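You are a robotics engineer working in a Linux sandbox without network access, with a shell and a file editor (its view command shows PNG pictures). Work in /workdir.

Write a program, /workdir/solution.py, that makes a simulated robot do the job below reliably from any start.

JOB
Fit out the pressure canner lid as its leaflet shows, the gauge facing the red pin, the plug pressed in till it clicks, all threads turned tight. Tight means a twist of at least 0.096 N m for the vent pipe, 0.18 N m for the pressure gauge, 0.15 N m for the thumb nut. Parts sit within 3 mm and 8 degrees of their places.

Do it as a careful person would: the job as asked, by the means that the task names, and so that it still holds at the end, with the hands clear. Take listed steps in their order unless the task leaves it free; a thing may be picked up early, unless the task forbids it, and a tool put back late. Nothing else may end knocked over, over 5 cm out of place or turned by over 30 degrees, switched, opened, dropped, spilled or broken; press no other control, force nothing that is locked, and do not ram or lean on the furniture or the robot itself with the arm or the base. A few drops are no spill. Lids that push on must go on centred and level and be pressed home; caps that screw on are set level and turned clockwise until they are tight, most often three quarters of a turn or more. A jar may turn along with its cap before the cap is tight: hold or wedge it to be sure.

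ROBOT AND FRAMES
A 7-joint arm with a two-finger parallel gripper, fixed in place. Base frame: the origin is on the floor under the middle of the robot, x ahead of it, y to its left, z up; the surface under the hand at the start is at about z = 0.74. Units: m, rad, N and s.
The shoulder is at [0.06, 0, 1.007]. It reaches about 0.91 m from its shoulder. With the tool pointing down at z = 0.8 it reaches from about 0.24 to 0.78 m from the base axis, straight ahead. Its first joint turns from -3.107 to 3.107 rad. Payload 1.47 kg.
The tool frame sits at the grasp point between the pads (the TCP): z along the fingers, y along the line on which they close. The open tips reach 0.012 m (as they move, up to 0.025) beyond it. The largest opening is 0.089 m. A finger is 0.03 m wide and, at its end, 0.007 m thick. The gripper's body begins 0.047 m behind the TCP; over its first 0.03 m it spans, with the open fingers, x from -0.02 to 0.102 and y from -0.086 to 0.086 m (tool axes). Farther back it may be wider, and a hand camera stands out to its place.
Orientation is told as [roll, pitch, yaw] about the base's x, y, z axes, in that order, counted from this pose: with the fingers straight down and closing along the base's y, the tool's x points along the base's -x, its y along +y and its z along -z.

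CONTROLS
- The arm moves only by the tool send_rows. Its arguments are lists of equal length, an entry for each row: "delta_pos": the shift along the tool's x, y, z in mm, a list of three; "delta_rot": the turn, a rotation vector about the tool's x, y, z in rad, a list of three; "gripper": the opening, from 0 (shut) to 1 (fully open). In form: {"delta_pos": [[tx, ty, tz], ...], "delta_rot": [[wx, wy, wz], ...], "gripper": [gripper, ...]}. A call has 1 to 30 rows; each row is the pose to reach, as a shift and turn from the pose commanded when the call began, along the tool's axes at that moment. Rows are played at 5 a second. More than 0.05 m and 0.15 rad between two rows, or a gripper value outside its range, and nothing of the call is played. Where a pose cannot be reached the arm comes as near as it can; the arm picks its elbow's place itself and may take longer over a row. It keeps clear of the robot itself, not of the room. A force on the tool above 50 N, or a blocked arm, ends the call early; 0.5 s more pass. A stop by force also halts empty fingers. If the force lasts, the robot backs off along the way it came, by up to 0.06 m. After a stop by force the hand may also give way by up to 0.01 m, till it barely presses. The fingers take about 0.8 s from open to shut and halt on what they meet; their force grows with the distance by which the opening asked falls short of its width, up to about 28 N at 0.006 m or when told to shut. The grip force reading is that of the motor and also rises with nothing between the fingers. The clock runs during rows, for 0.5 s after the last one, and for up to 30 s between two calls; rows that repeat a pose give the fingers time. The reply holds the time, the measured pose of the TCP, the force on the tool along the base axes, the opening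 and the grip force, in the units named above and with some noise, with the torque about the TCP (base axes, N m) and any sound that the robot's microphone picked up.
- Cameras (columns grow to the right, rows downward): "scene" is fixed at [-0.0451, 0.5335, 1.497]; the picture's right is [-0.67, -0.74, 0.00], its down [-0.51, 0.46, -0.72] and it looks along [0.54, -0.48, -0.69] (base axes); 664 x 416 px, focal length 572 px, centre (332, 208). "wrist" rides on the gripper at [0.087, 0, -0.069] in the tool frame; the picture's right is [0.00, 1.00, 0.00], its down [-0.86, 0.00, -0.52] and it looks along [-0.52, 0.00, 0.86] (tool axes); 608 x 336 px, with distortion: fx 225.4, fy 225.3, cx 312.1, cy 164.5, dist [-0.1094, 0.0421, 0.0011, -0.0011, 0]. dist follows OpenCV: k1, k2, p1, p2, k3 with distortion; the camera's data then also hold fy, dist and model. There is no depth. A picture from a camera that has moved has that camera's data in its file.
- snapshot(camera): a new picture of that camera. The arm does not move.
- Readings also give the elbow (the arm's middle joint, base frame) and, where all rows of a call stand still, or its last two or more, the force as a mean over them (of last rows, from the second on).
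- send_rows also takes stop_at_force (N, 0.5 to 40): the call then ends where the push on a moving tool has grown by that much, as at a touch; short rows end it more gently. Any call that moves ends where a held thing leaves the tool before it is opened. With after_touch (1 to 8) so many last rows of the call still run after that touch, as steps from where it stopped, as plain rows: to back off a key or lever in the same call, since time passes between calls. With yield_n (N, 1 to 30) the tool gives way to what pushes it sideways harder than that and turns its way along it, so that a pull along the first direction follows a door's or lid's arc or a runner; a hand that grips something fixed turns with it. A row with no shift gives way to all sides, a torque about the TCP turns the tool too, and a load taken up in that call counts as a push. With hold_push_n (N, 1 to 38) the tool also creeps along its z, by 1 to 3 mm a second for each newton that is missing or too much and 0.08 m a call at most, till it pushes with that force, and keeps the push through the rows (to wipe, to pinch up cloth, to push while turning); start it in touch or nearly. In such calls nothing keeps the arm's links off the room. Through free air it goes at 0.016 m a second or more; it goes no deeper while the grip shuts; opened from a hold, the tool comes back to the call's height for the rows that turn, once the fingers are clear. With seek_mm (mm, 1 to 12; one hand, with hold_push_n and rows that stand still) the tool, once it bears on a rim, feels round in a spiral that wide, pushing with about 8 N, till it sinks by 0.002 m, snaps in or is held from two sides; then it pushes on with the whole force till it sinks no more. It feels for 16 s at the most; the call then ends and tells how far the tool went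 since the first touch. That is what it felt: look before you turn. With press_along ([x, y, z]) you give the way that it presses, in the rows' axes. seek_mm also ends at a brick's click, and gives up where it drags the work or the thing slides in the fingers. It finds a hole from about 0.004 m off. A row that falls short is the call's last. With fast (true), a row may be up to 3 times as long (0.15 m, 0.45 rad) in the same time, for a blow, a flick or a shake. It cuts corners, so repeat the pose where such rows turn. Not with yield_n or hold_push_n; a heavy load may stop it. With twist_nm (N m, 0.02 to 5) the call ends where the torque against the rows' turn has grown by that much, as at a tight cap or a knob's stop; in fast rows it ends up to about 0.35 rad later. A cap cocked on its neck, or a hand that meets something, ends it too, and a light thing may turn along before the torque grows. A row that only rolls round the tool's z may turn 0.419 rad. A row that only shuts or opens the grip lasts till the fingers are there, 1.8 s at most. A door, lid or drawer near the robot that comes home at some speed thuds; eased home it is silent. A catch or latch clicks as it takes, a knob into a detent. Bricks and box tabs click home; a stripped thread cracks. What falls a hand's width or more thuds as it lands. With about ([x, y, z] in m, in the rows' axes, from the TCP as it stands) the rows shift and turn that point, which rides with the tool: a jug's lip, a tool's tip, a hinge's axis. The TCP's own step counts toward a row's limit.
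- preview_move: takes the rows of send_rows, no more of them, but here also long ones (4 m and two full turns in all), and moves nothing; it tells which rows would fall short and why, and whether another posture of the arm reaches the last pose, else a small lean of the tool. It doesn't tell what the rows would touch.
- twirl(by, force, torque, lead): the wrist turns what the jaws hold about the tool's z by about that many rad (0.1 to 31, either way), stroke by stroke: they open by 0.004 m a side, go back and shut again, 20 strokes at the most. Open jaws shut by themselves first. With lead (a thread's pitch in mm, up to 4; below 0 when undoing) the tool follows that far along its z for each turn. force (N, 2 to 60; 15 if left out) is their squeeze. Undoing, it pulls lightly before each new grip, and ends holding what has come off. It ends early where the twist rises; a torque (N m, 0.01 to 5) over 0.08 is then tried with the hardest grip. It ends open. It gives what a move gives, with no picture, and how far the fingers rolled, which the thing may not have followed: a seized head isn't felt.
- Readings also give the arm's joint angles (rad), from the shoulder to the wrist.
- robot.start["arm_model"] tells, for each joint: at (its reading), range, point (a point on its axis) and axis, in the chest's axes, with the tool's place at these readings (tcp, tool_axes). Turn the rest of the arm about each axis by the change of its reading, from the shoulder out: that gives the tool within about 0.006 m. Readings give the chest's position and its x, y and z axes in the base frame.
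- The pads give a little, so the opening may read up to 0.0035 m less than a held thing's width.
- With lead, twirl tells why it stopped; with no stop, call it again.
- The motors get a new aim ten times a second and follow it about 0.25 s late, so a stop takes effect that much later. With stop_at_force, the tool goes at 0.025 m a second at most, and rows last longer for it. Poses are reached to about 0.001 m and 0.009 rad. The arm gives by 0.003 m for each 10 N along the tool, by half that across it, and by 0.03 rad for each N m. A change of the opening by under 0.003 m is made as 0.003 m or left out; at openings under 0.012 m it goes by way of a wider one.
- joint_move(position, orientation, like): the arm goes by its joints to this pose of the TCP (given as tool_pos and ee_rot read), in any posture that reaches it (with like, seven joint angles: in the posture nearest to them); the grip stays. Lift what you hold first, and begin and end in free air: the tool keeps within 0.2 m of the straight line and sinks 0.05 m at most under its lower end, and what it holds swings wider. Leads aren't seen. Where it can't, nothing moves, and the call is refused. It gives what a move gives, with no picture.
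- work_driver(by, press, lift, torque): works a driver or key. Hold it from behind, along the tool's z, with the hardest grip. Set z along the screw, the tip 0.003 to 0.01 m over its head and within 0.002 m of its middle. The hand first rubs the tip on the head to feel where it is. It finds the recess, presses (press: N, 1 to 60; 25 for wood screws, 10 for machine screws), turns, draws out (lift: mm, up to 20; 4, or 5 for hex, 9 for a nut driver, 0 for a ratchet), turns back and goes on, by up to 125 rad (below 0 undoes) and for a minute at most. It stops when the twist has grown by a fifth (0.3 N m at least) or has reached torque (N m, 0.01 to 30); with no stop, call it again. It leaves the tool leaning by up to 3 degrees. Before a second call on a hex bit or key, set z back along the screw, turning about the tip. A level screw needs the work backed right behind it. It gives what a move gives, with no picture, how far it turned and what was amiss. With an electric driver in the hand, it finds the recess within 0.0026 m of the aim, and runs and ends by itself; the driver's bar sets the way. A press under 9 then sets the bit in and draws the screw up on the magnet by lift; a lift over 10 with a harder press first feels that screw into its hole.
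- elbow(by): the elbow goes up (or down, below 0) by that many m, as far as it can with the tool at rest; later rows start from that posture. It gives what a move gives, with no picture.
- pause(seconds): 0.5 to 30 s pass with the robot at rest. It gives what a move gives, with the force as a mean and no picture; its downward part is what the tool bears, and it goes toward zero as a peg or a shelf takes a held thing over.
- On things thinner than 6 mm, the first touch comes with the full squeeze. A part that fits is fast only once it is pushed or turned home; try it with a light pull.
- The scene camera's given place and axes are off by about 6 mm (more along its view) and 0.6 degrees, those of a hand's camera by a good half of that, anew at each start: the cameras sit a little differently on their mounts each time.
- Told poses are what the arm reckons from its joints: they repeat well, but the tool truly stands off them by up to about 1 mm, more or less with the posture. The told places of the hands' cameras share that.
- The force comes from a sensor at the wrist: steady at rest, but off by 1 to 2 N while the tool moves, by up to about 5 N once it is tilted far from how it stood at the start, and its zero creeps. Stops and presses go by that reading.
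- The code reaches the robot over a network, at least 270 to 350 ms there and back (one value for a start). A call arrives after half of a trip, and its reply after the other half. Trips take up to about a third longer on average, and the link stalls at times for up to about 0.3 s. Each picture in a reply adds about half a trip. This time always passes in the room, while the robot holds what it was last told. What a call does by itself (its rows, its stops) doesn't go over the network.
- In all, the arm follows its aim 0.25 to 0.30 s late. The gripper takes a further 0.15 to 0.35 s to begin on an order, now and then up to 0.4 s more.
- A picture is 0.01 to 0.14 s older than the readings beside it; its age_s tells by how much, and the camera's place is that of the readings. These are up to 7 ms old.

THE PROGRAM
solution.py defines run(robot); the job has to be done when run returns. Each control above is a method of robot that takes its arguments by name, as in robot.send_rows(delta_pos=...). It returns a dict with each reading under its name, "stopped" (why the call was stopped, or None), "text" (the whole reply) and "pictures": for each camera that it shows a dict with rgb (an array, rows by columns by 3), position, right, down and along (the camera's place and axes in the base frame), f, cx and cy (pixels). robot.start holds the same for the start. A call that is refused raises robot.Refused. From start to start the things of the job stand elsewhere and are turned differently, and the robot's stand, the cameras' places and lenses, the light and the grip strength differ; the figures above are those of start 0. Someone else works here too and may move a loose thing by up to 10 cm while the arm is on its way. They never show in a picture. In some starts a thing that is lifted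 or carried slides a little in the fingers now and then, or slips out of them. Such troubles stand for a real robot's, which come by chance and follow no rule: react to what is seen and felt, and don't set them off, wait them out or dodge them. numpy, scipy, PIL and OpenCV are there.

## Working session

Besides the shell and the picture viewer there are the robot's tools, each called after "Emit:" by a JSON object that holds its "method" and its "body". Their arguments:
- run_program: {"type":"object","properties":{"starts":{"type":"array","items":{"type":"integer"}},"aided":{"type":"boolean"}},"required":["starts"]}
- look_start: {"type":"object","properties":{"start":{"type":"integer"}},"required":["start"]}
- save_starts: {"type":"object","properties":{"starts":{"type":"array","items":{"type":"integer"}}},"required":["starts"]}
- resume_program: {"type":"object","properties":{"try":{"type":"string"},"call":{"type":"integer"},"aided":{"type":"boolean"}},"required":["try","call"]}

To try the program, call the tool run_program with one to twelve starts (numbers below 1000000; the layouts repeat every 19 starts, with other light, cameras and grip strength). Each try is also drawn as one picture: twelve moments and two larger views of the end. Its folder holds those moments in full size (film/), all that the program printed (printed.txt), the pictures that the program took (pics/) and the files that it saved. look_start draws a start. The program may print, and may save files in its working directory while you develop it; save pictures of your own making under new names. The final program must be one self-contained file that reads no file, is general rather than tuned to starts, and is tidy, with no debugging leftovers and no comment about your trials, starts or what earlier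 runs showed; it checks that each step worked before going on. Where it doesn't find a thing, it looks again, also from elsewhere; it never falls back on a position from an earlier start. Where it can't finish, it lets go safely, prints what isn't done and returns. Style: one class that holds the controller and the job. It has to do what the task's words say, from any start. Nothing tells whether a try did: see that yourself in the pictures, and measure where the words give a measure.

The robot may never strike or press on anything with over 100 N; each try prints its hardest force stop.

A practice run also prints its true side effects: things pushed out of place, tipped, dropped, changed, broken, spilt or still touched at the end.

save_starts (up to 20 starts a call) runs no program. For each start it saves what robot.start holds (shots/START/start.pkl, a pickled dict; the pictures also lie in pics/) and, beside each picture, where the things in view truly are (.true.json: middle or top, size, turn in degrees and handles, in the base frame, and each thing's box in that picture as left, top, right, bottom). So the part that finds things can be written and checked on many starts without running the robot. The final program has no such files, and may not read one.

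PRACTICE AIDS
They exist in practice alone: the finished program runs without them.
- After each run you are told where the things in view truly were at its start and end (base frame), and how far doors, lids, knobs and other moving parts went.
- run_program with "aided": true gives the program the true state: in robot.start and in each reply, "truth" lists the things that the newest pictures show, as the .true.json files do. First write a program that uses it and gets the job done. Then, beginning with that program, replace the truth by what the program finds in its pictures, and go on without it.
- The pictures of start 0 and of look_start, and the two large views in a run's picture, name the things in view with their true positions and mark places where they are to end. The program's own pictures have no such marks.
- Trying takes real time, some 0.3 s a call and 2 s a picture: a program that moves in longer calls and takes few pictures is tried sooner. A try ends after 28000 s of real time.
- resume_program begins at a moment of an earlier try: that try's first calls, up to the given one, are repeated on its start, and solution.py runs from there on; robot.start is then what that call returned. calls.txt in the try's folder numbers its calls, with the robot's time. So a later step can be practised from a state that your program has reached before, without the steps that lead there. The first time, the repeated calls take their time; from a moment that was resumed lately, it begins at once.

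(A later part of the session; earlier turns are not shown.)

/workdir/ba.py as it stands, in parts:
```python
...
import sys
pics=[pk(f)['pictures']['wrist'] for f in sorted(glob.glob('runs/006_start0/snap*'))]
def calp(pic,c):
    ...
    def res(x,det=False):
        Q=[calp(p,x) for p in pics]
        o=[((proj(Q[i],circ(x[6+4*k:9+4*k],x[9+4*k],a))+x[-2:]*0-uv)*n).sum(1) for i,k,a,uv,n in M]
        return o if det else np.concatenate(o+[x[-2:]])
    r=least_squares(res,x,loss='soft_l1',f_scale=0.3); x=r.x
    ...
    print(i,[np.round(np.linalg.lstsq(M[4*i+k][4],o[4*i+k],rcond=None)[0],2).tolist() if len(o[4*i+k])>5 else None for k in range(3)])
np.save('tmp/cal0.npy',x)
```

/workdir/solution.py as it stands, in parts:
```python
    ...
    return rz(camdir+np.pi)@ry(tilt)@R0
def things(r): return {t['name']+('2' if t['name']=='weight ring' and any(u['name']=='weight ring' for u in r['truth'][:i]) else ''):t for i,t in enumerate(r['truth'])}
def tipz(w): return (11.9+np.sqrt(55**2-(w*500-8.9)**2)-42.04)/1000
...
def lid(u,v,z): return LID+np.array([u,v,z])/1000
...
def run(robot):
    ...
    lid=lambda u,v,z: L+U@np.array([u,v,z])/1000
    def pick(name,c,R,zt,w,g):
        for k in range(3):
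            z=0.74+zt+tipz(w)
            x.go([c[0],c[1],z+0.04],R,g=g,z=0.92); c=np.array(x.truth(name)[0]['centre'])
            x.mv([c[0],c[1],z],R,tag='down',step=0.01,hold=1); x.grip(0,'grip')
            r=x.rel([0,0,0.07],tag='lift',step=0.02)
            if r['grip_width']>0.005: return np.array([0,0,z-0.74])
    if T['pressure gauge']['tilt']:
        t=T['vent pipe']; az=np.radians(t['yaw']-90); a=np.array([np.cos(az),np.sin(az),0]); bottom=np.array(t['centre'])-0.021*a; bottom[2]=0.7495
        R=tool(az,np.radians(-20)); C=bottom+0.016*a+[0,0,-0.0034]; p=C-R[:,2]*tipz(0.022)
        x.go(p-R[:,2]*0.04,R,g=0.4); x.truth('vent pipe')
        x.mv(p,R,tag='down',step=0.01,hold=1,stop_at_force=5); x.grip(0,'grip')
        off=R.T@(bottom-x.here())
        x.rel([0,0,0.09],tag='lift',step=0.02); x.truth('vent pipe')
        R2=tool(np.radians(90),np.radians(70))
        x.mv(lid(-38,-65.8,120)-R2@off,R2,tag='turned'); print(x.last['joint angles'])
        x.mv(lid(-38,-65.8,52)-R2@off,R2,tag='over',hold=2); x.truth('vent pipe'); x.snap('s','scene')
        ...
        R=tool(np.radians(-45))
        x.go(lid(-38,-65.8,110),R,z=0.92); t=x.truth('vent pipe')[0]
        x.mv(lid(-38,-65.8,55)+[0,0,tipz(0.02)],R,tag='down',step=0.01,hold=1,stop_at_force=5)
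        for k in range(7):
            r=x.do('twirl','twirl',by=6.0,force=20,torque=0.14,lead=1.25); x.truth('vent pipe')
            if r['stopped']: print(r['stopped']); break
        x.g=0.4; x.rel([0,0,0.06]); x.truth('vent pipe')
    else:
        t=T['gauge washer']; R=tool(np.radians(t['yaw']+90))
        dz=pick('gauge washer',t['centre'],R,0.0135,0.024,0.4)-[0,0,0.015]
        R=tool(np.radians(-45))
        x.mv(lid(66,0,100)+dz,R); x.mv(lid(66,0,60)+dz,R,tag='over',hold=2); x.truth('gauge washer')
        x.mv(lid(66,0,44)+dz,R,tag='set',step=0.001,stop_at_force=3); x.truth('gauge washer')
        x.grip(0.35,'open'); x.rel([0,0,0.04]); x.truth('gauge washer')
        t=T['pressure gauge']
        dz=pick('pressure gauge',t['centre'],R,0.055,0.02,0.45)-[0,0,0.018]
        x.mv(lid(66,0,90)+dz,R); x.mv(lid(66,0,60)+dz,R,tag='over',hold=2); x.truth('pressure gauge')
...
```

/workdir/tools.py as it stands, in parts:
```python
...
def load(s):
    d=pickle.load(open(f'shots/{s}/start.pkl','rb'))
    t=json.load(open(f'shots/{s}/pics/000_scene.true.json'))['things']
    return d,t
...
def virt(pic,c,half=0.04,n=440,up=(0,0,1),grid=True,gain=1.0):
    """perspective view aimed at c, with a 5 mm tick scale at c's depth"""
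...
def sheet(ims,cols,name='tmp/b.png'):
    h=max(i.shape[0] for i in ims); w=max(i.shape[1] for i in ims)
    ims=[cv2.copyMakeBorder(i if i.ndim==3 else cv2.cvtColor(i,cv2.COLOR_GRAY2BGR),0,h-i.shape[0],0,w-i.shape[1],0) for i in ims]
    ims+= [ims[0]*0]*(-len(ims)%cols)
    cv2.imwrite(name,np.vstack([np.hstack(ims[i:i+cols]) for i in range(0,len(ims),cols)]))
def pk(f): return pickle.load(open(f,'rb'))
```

```bash
cd /workdir
mkdir -p src; cat > src/a_geometry.py <<'EOF'
"""Fits out a pressure canner lid: handle, thumb nut, plug, lock pin, vent pipe, weights, washer, gauge.

Poses are 4 x 4 matrices in the base frame. A part's own frame has its origin in the middle of its
underside and z along its axis, as it stands on the finished lid.
"""
from types import SimpleNamespace

import cv2
import numpy as np
from scipy.optimize import least_squares
from scipy.spatial.transform import Rotation

MM = 0.001
UP = np.array([0.0, 0.0, 1.0])


# ---------------------------------------------------------------- poses

def shift(x=0.0, y=0.0, z=0.0):
    pose = np.eye(4)
    pose[:3, 3] = x, y, z
    return pose


def turn(x=0.0, y=0.0, z=0.0):
    """The pose that turns by a rotation vector."""
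    pose = np.eye(4)
    pose[:3, :3] = cv2.Rodrigues(np.array([x, y, z], float))[0]
    return pose


def inverse(pose):
    back = np.eye(4)
    back[:3, :3] = pose[:3, :3].T
    back[:3, 3] = -pose[:3, 3] @ pose[:3, :3]
    return back


def apply(pose, points):
    return np.asarray(points) @ pose[:3, :3].T + pose[:3, 3]


def rotation_vector(pose):
    return Rotation.from_matrix(pose[:3, :3]).as_rotvec()


def unit(vectors):
    return vectors / (np.linalg.norm(vectors, axis=-1, keepdims=True) + 1e-12)


def wrap(angle, period=2 * np.pi):
    return (angle + period / 2) % period - period / 2


def bearing(vector):
    return np.arctan2(vector[1], vector[0])


def tool_pose(point, azimuth, tilt=0.0):
    """The hand pointing down with its camera toward the azimuth; a positive tilt raises the camera."""
    return shift(*point) @ turn(z=azimuth) @ turn(y=-tilt) @ turn(x=np.pi)


# ---------------------------------------------------------------- shapes, as convex solids (sizes in mm)

TABLE, WOOD, BRASS, RED, BLACK, GREY, WHITE, MIRROR, HOLE, NOTHING = range(10)


def solid(lower, upper, colour, side, smooth, place):
    """The solid between two outlines, as its corners and the planes of its faces."""
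    lower, upper = (apply(place, np.array(outline, float) * MM) for outline in (lower, upper))
    axis = place[:3, 2]
    walls = unit(np.cross(np.roll(lower, -1, 0) - lower, upper - lower))
    normals = np.vstack([walls, -axis, axis])
    offsets = np.r_[(walls * lower).sum(1), -axis @ lower[0], axis @ upper[0]]
    colours = np.array([colour if side is None else side] * len(walls) + [colour] * 2)
    return SimpleNamespace(lower=lower, upper=upper, normals=normals, offsets=offsets, colours=colours, smooth=smooth)


def drum(radius, bottom, top, colour, upper=None, side=None, corners=28, at=(0, 0), place=np.eye(4)):
    angles = np.arange(corners) * 2 * np.pi / corners
    outlines = [np.c_[at[0] + r * np.cos(angles), at[1] + r * np.sin(angles), np.full(corners, z)]
                for r, z in ((radius, bottom), (upper or radius, top))]
    return solid(*outlines, colour, side, corners > 6, place)


def block(length, width, bottom, top, colour, at=(0, 0), place=np.eye(4)):
    outline = np.array([[1, 1], [-1, 1], [-1, -1], [1, -1]]) * [length / 2, width / 2] + at
    return solid(np.c_[outline, [bottom] * 4], np.c_[outline, [top] * 4], colour, None, False, place)


def mouth(radius, height, colour=HOLE, at=(0, 0)):
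    """The opening of a bore, drawn on the face that it lies in."""
    return drum(radius, height - 0.03, height + 0.03, colour, at=at)


PLUG_AT, VENT_AT, LOCK_AT, GAUGE_AT = (-38, 65.8), (-38, -65.8), (-70, 0), (66, 0)
DIAL = shift(z=43 * MM) @ turn(y=np.pi / 2)
SHAPES = {
    "lid": [drum(126, 0, 8, GREY, corners=90), drum(116, 8, 24, GREY, upper=110, corners=60),
            drum(110, 24, 34, GREY, upper=95, corners=60),
            *[block(16, 22, 0, 8, GREY, at=(131, 0), place=turn(z=k * np.pi / 3)) for k in range(6)],
            *[drum(12, 34, 46, GREY, at=at) for at in (PLUG_AT, VENT_AT, LOCK_AT, GAUGE_AT)],
            mouth(4.7, 46, at=PLUG_AT), mouth(4.95, 46, at=VENT_AT), mouth(3.9, 46, at=LOCK_AT),
            drum(4.7, 46, 55, BRASS, at=GAUGE_AT), drum(3, 34, 72, GREY)],
    "board": [block(230, 56, 0, 18, WOOD), drum(4.6, 18, 27, WOOD, at=(80, 0))],
    "rest": [block(44, 44, 0, 4, WOOD), block(44, 10, 4, 15, WOOD)],
    "handle": [block(22, 28, 0, 18, BLACK), block(22, 76, 18, 32, BLACK)],
    "nut": [drum(12, 0, 10, BRASS), drum(12, 10, 13, BRASS, upper=9.3)],
    "plug": [drum(4.4, 0, 9, BLACK), drum(10, 9, 18, BLACK), drum(10, 18, 19, BLACK, upper=9)],
    "pin": [drum(3.3, 0, 11, MIRROR), drum(7.5, 11, 21, RED), drum(7.5, 21, 22, RED, upper=6.5)],
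    "vent pipe": [drum(4.8, 0, 7, BRASS), drum(11, 7, 17, BRASS, corners=6), drum(3.5, 17, 42, BRASS)],
    "regulator": [drum(17, 0, 3, GREY, side=MIRROR), drum(8.7, 3, 26, MIRROR), drum(9, 26, 38, BLACK),
                  drum(9, 38, 40, BLACK, upper=7.5)],
    "ring": [drum(19, 0, 9, GREY, side=MIRROR), mouth(10, 9, MIRROR), mouth(10, 0, MIRROR)],
    "washer": [drum(12, 0, 3, WHITE), mouth(5.6, 3, NOTHING), mouth(5.6, 0, NOTHING)],
    "gauge": [drum(10, 0, 12, BRASS, corners=6, place=turn(z=np.pi / 6)), drum(5, 12, 18, BRASS),
              drum(26, -10, 10, GREY, side=MIRROR, corners=40, place=DIAL)],
}


def cast(solids, eye, targets):
    """For the rays from the eye through the targets: how far they get (1 at the target), and the colour met."""
    rays = targets - eye
    depth, colour = np.full(len(rays), np.inf), np.full(len(rays), NOTHING)
    for body in solids:
        slope = rays @ body.normals.T
        slope[np.abs(slope) < 1e-12] = 1e-12
        reach = (body.offsets - body.normals @ eye) / slope
        entries = np.where(slope < 0, reach, -np.inf)
        entry = entries.max(1)
        hit = (entry < np.where(slope > 0, reach, np.inf).min(1)) & (entry > 0) & (entry < depth)
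        depth[hit], colour[hit] = entry[hit], body.colours[entries[hit].argmax(1)]
    return depth, colour


def strew(starts, ends, spacing):
    """Points along line segments, with each one's direction."""
    counts = np.maximum(1, np.round(np.linalg.norm(ends - starts, axis=1) / spacing)).astype(int)
    which = np.repeat(np.arange(len(counts)), counts)
    share = np.concatenate([(np.arange(count) + 0.5) / count for count in counts])
    return starts[which] + share[:, None] * (ends - starts)[which], unit(ends - starts)[which]


def outline(solids, eye, spacing=1.2 * MM):
    """The visible borders between colours: points, directions across them, and the colours behind and ahead."""
    starts, ends = [], []
    for body in solids:
        facing = body.normals[:-2] @ eye > body.offsets[:-2]
        seams = facing != np.roll(facing, 1)
        starts += [body.lower, body.upper, body.lower[seams]]
        ends += [np.roll(body.lower, -1, 0), np.roll(body.upper, -1, 0), body.upper[seams]]
    points, along = strew(np.vstack(starts), np.vstack(ends), spacing)
    seen = cast(solids, eye, points)[0] > 1 - 0.2 * MM / np.linalg.norm(points - eye, axis=1)
    points, across = points[seen], unit(np.cross(along[seen], points[seen] - eye))
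    behind, ahead = (cast(solids, eye, points + side * 0.1 * MM * across)[1] for side in (-1, 1))
    swap = behind > ahead
    across[swap] *= -1
    behind, ahead = np.minimum(behind, ahead), np.maximum(behind, ahead)
    keep = behind != ahead
    return points[keep], across[keep], behind[keep], ahead[keep]
EOF
cat > ov.py <<'EOF'
from tools import *
exec(open('src/a_geometry.py').read())
def calp(pic,c):
    B=np.c_[pic['right'],pic['down'],pic['along']]; q=dict(pic)
    q['position']=pic['position']+B@c[3:6]/1000; B=B@cv2.Rodrigues(c[:3]/100)[0]
    q['right'],q['down'],q['along']=B.T; return q
def over(pic,shape,pose,c,half=0.025,n=400,gain=1.6,alledges=False):
    im=virt(pic,c,half,n,gain=gain)
    eye=apply(inverse(pose),pic['position'])
    P,A,b,a=outline(shape,eye,1.5*MM); P=apply(pose,P)
    c=np.array(c,float); a=unit(c-pic['position']); r=unit(np.cross(a,UP)); d=np.cross(a,r); D=np.linalg.norm(c-pic['position'])
    Q=P-pic['position']; Q=Q*D/(Q@a)[:,None]
    for x,y in zip(Q@r/2/half*n+(n-1)/2,Q@d/2/half*n+(n-1)/2): cv2.circle(im,(int(x*16),int(y*16)),16,(255,0,255),-1,cv2.LINE_AA,4)
    return im
EOF
python3 - <<'EOF'
s=open('ba.py').read()
s=s.replace("return o if det else np.concatenate(o+[x[-2:]])","return o if det else np.concatenate(o+[x[-2:],100*(x[[8,12,16]]-786)])")
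open('ba.py','w').write(s)
EOF
python3 ba.py | sed -n 6p
cat > t1.py <<'EOF'
from ov import *
cal=np.load('tmp/cal0.npy')
def P(x,y,z,yaw=0): return shift(x,y,z)@turn(z=np.radians(yaw))
az=np.radians(-124)
poses={'lid handle':('handle',P(.3292,.1973,.74,-12)),'lock pin':('pin',P(.2962,-.2295,.74)),'regulator weight':('regulator',P(.5762,.1973,.74)),'weight ring':('ring',P(.5022,.2163,.74)),'gauge washer':('washer',P(.3873,.1793,.755)),'thumb nut':('nut',P(.3612,.2753,.74)),'safety plug':('plug',P(.4262,-.1347,.759)@turn(x=np.pi)),
'vent pipe':('vent pipe',P(.471,-.1607,.7565,-34)@turn(x=np.radians(56))@shift(z=-.021)),'pressure gauge':('gauge',P(.628,-.2457,.75,-104)@turn(y=np.pi/2)@shift(z=-.0345))}
C={t['name']:t['centre'] for t in load(0)[1][::-1]}
ims=[]
for f in sorted(glob.glob('runs/004_start0/snap*'))+sorted(glob.glob('runs/005_start0/snap*')):
    d=pk(f); n=f.split('/')[-1][9:-4].replace('_',' ')
    if n in poses: ims.append((n,over(calp(d['pictures']['wrist'],cal),SHAPES[poses[n][0]],poses[n][1],C[n],half=0.048 if n in('lid handle','pressure gauge') else 0.026,n=380)))
ims.sort(key=lambda a:a[0]); ims=[i for n,i in ims]
sheet([ims[i] for i in (0,3,4,5,6,8,9,10,11,13,15,16,18,19,20,21,22,23,24,25)],5)
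EOF
python3 t1.py
```

```text
[-0.74  0.26 -0.3  -2.03  1.02  3.87] [[447.38, 76.34, 786.0, 4.68], [447.54, -55.27, 786.0, 4.95], [415.48, 10.56, 786.0, 3.9], [551.19, 10.66, 795.3, 4.11]] 0.21295798152861384
```

View /workdir/tmp/b.png

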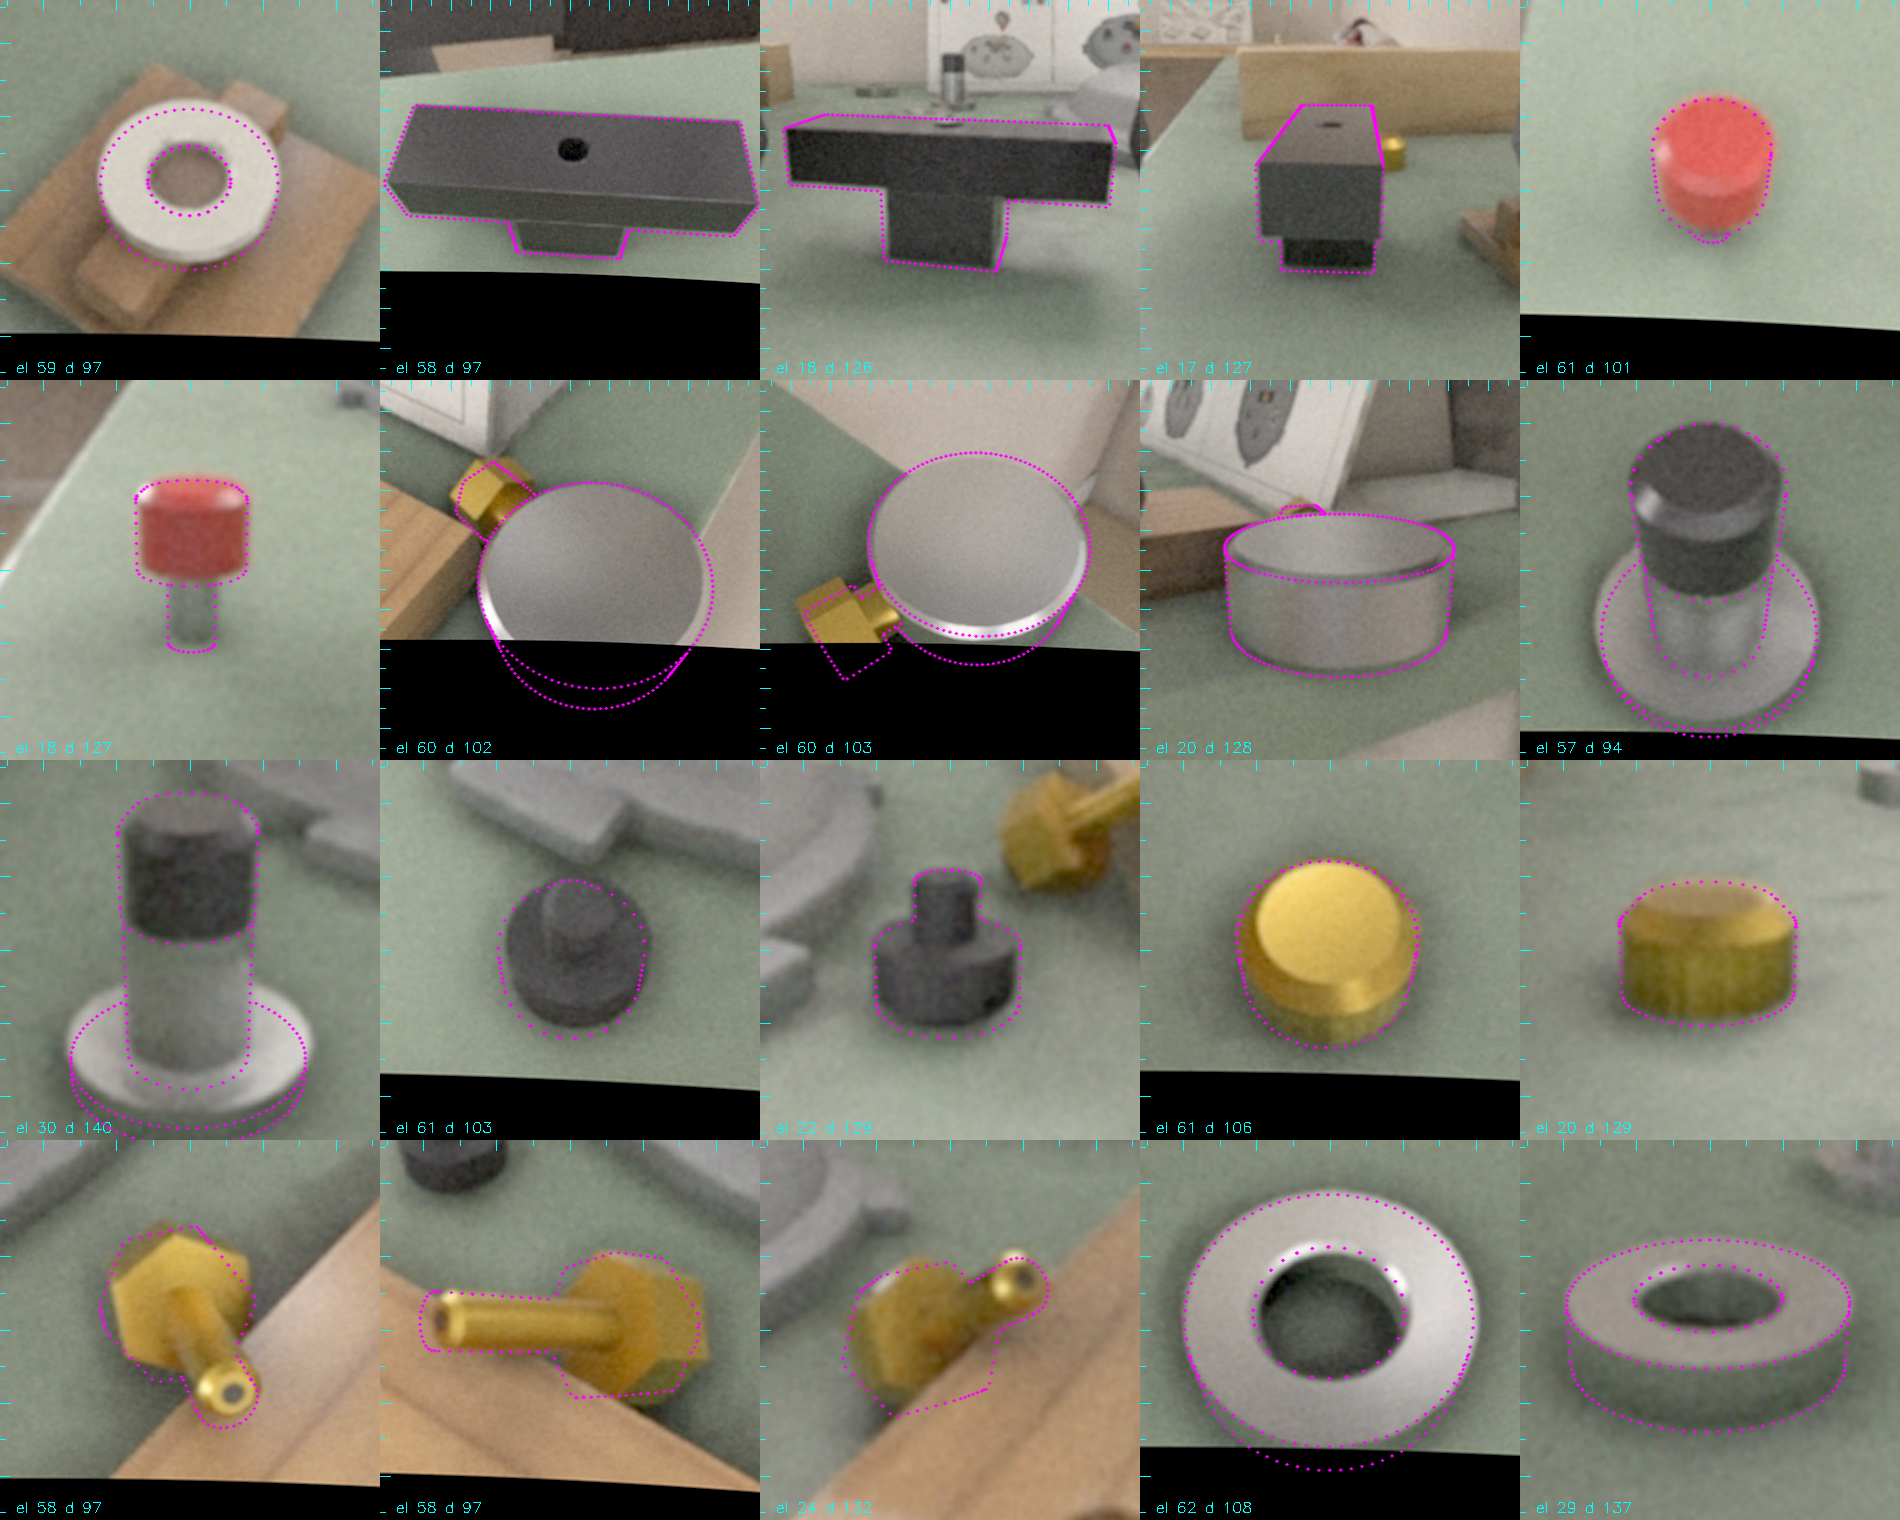

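```bash
cd /workdir && ls && cat src/a_geometry.py && cat tools.py && cat ov.py
```

```text
ba.py
body.py
lib0.py
ov.py
pics
runs
shots
solution.py
src
start0
t1.py
tmp
tools.py
"""Fits out a pressure canner lid: handle, thumb nut, plug, lock pin, vent pipe, weights, washer, gauge.

Poses are 4 x 4 matrices in the base frame. A part's own frame has its origin in the middle of its
underside and z along its axis, as it stands on the finished lid.
"""
from types import SimpleNamespace

import cv2
import numpy as np
from scipy.optimize import least_squares
from scipy.spatial.transform import Rotation

MM = 0.001
UP = np.array([0.0, 0.0, 1.0])


# ---------------------------------------------------------------- poses

def shift(x=0.0, y=0.0, z=0.0):
    pose = np.eye(4)
    pose[:3, 3] = x, y, z
    return pose


def turn(x=0.0, y=0.0, z=0.0):
    """The pose that turns by a rotation vector."""
    pose = np.eye(4)
    pose[:3, :3] = cv2.Rodrigues(np.array([x, y, z], float))[0]
    return pose


def inverse(pose):
    back = np.eye(4)
    back[:3, :3] = pose[:3, :3].T
    back[:3, 3] = -pose[:3, 3] @ pose[:3, :3]
    return back


def apply(pose, points):
    return np.asarray(points) @ pose[:3, :3].T + pose[:3, 3]


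def rotation_vector(pose):
    return Rotation.from_matrix(pose[:3, :3]).as_rotvec()


def unit(vectors):
    return vectors / (np.linalg.norm(vectors, axis=-1, keepdims=True) + 1e-12)


def wrap(angle, period=2 * np.pi):
    return (angle + period / 2) % period - period / 2


def bearing(vector):
    return np.arctan2(vector[1], vector[0])


def tool_pose(point, azimuth, tilt=0.0):
    """The hand pointing down with its camera toward the azimuth; a positive tilt raises the camera."""
    return shift(*point) @ turn(z=azimuth) @ turn(y=-tilt) @ turn(x=np.pi)


# ---------------------------------------------------------------- shapes, as convex solids (sizes in mm)

TABLE, WOOD, BRASS, RED, BLACK, GREY, WHITE, MIRROR, HOLE, NOTHING = range(10)


def solid(lower, upper, colour, side, smooth, place):
    """The solid between two outlines, as its corners and the planes of its faces."""
    lower, upper = (apply(place, np.array(outline, float) * MM) for outline in (lower, upper))
    axis = place[:3, 2]
    walls = unit(np.cross(np.roll(lower, -1, 0) - lower, upper - lower))
    normals = np.vstack([walls, -axis, axis])
    offsets = np.r_[(walls * lower).sum(1), -axis @ lower[0], axis @ upper[0]]
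    colours = np.array([colour if side is None else side] * len(walls) + [colour] * 2)
    return SimpleNamespace(lower=lower, upper=upper, normals=normals, offsets=offsets, colours=colours, smooth=smooth)


def drum(radius, bottom, top, colour, upper=None, side=None, corners=28, at=(0, 0), place=np.eye(4)):
    angles = np.arange(corners) * 2 * np.pi / corners
    outlines = [np.c_[at[0] + r * np.cos(angles), at[1] + r * np.sin(angles), np.full(corners, z)]
                for r, z in ((radius, bottom), (upper or radius, top))]
    return solid(*outlines, colour, side, corners > 6, place)


def block(length, width, bottom, top, colour, at=(0, 0), place=np.eye(4)):
    outline = np.array([[1, 1], [-1, 1], [-1, -1], [1, -1]]) * [length / 2, width / 2] + at
    return solid(np.c_[outline, [bottom] * 4], np.c_[outline, [top] * 4], colour, None, False, place)


def mouth(radius, height, colour=HOLE, at=(0, 0)):
    """The opening of a bore, drawn on the face that it lies in."""
    return drum(radius, height - 0.03, height + 0.03, colour, at=at)


PLUG_AT, VENT_AT, LOCK_AT, GAUGE_AT = (-38, 65.8), (-38, -65.8), (-70, 0), (66, 0)
DIAL = shift(z=43 * MM) @ turn(y=np.pi / 2)
SHAPES = {
    "lid": [drum(126, 0, 8, GREY, corners=90), drum(116, 8, 24, GREY, upper=110, corners=60),
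            drum(110, 24, 34, GREY, upper=95, corners=60),
            *[block(16, 22, 0, 8, GREY, at=(131, 0), place=turn(z=k * np.pi / 3)) for k in range(6)],
            *[drum(12, 34, 46, GREY, at=at) for at in (PLUG_AT, VENT_AT, LOCK_AT, GAUGE_AT)],
            mouth(4.7, 46, at=PLUG_AT), mouth(4.95, 46, at=VENT_AT), mouth(3.9, 46, at=LOCK_AT),
            drum(4.7, 46, 55, BRASS, at=GAUGE_AT), drum(3, 34, 72, GREY)],
    "board": [block(230, 56, 0, 18, WOOD), drum(4.6, 18, 27, WOOD, at=(80, 0))],
    "rest": [block(44, 44, 0, 4, WOOD), block(44, 10, 4, 15, WOOD)],
    "handle": [block(22, 28, 0, 18, BLACK), block(22, 76, 18, 32, BLACK)],
    "nut": [drum(12, 0, 10, BRASS), drum(12, 10, 13, BRASS, upper=9.3)],
    "plug": [drum(4.4, 0, 9, BLACK), drum(10, 9, 18, BLACK), drum(10, 18, 19, BLACK, upper=9)],
    "pin": [drum(3.3, 0, 11, MIRROR), drum(7.5, 11, 21, RED), drum(7.5, 21, 22, RED, upper=6.5)],
    "vent pipe": [drum(4.8, 0, 7, BRASS), drum(11, 7, 17, BRASS, corners=6), drum(3.5, 17, 42, BRASS)],
    "regulator": [drum(17, 0, 3, GREY, side=MIRROR), drum(8.7, 3, 26, MIRROR), drum(9, 26, 38, BLACK),
                  drum(9, 38, 40, BLACK, upper=7.5)],
    "ring": [drum(19, 0, 9, GREY, side=MIRROR), mouth(10, 9, MIRROR), mouth(10, 0, MIRROR)],
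    "washer": [drum(12, 0, 3, WHITE), mouth(5.6, 3, NOTHING), mouth(5.6, 0, NOTHING)],
    "gauge": [drum(10, 0, 12, BRASS, corners=6, place=turn(z=np.pi / 6)), drum(5, 12, 18, BRASS),
              drum(26, -10, 10, GREY, side=MIRROR, corners=40, place=DIAL)],
}


def cast(solids, eye, targets):
    """For the rays from the eye through the targets: how far they get (1 at the target), and the colour met."""
    rays = targets - eye
    depth, colour = np.full(len(rays), np.inf), np.full(len(rays), NOTHING)
    for body in solids:
        slope = rays @ body.normals.T
        slope[np.abs(slope) < 1e-12] = 1e-12
        reach = (body.offsets - body.normals @ eye) / slope
        entries = np.where(slope < 0, reach, -np.inf)
        entry = entries.max(1)
        hit = (entry < np.where(slope > 0, reach, np.inf).min(1)) & (entry > 0) & (entry < depth)
        depth[hit], colour[hit] = entry[hit], body.colours[entries[hit].argmax(1)]
    return depth, colour


def strew(starts, ends, spacing):
    """Points along line segments, with each one's direction."""
    counts = np.maximum(1, np.round(np.linalg.norm(ends - starts, axis=1) / spacing)).astype(int)
    which = np.repeat(np.arange(len(counts)), counts)
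    share = np.concatenate([(np.arange(count) + 0.5) / count for count in counts])
    return starts[which] + share[:, None] * (ends - starts)[which], unit(ends - starts)[which]


def outline(solids, eye, spacing=1.2 * MM):
    """The visible borders between colours: points, directions across them, and the colours behind and ahead."""
    starts, ends = [], []
    for body in solids:
        facing = body.normals[:-2] @ eye > body.offsets[:-2]
        seams = facing != np.roll(facing, 1)
        starts += [body.lower, body.upper, body.lower[seams]]
        ends += [np.roll(body.lower, -1, 0), np.roll(body.upper, -1, 0), body.upper[seams]]
    points, along = strew(np.vstack(starts), np.vstack(ends), spacing)
    seen = cast(solids, eye, points)[0] > 1 - 0.2 * MM / np.linalg.norm(points - eye, axis=1)
    points, across = points[seen], unit(np.cross(along[seen], points[seen] - eye))
    behind, ahead = (cast(solids, eye, points + side * 0.1 * MM * across)[1] for side in (-1, 1))
    swap = behind > ahead
    across[swap] *= -1
    behind, ahead = np.minimum(behind, ahead), np.maximum(behind, ahead)
    keep = behind != ahead
    return points[keep], across[keep], behind[keep], ahead[keep]
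import pickle, json, numpy as np, cv2
def load(s):
    d=pickle.load(open(f'shots/{s}/start.pkl','rb'))
    t=json.load(open(f'shots/{s}/pics/000_scene.true.json'))['things']
    return d,t
import glob
def proj(pic,P):
    P=np.atleast_2d(P)-pic['position']; z=P@pic['along']; x=P@pic['right']/z; y=P@pic['down']/z
    if 'dist' in pic:
        k1,k2,p1,p2,k3=pic['dist']; r2=x*x+y*y; f=1+k1*r2+k2*r2*r2
        x,y=x*f+2*p1*x*y+p2*(r2+2*x*x), y*f+p1*(r2+2*y*y)+2*p2*x*y
    return np.c_[pic['cx']+pic['f']*x,pic['cy']+pic.get('fy',pic['f'])*y]
def virt(pic,c,half=0.04,n=440,up=(0,0,1),grid=True,gain=1.0):
    """perspective view aimed at c, with a 5 mm tick scale at c's depth"""
    c=np.array(c,float); a=c-pic['position']; a/=np.linalg.norm(a); r=np.cross(a,up); r/=np.linalg.norm(r); d=np.cross(a,r)
    g=(np.arange(n)-(n-1)/2)/n*2*half
    P=c+g[None,:,None]*r+g[:,None,None]*d
    uv=proj(pic,P.reshape(-1,3)).reshape(n,n,2).astype(np.float32)
    im=cv2.remap(np.ascontiguousarray(pic['rgb'][...,::-1]),uv[...,0],uv[...,1],cv2.INTER_CUBIC)
    if gain!=1: im=(255*(im/255.)**(1/gain)).astype(np.uint8)
    if grid:
        for k in np.arange(-0.1,0.1,0.005):
            i=int(round(k/2/half*n+(n-1)/2)); L=10 if round(k*1000)%10==0 else 5
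            cv2.line(im,(i,0),(i,L),(255,255,0)); cv2.line(im,(0,i),(L,i),(255,255,0))
        cv2.putText(im,'el %.0f d %.0f'%(np.degrees(np.arcsin(-a[2])),1000*np.linalg.norm(c-pic['position'])),(15,n-8),0,0.5,(255,255,0))
    return im
def sheet(ims,cols,name='tmp/b.png'):
    h=max(i.shape[0] for i in ims); w=max(i.shape[1] for i in ims)
    ims=[cv2.copyMakeBorder(i if i.ndim==3 else cv2.cvtColor(i,cv2.COLOR_GRAY2BGR),0,h-i.shape[0],0,w-i.shape[1],0) for i in ims]
    ims+= [ims[0]*0]*(-len(ims)%cols)
    cv2.imwrite(name,np.vstack([np.hstack(ims[i:i+cols]) for i in range(0,len(ims),cols)]))
def pk(f): return pickle.load(open(f,'rb'))
from tools import *
exec(open('src/a_geometry.py').read())
def calp(pic,c):
    B=np.c_[pic['right'],pic['down'],pic['along']]; q=dict(pic)
    q['position']=pic['position']+B@c[3:6]/1000; B=B@cv2.Rodrigues(c[:3]/100)[0]
    q['right'],q['down'],q['along']=B.T; return q
def over(pic,shape,pose,c,half=0.025,n=400,gain=1.6,alledges=False):
    im=virt(pic,c,half,n,gain=gain)
    eye=apply(inverse(pose),pic['position'])
    P,A,b,a=outline(shape,eye,1.5*MM); P=apply(pose,P)
    c=np.array(c,float); a=unit(c-pic['position']); r=unit(np.cross(a,UP)); d=np.cross(a,r); D=np.linalg.norm(c-pic['position'])
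    Q=P-pic['position']; Q=Q*D/(Q@a)[:,None]
    for x,y in zip(Q@r/2/half*n+(n-1)/2,Q@d/2/half*n+(n-1)/2): cv2.circle(im,(int(x*16),int(y*16)),16,(255,0,255),-1,cv2.LINE_AA,4)
    return im
```

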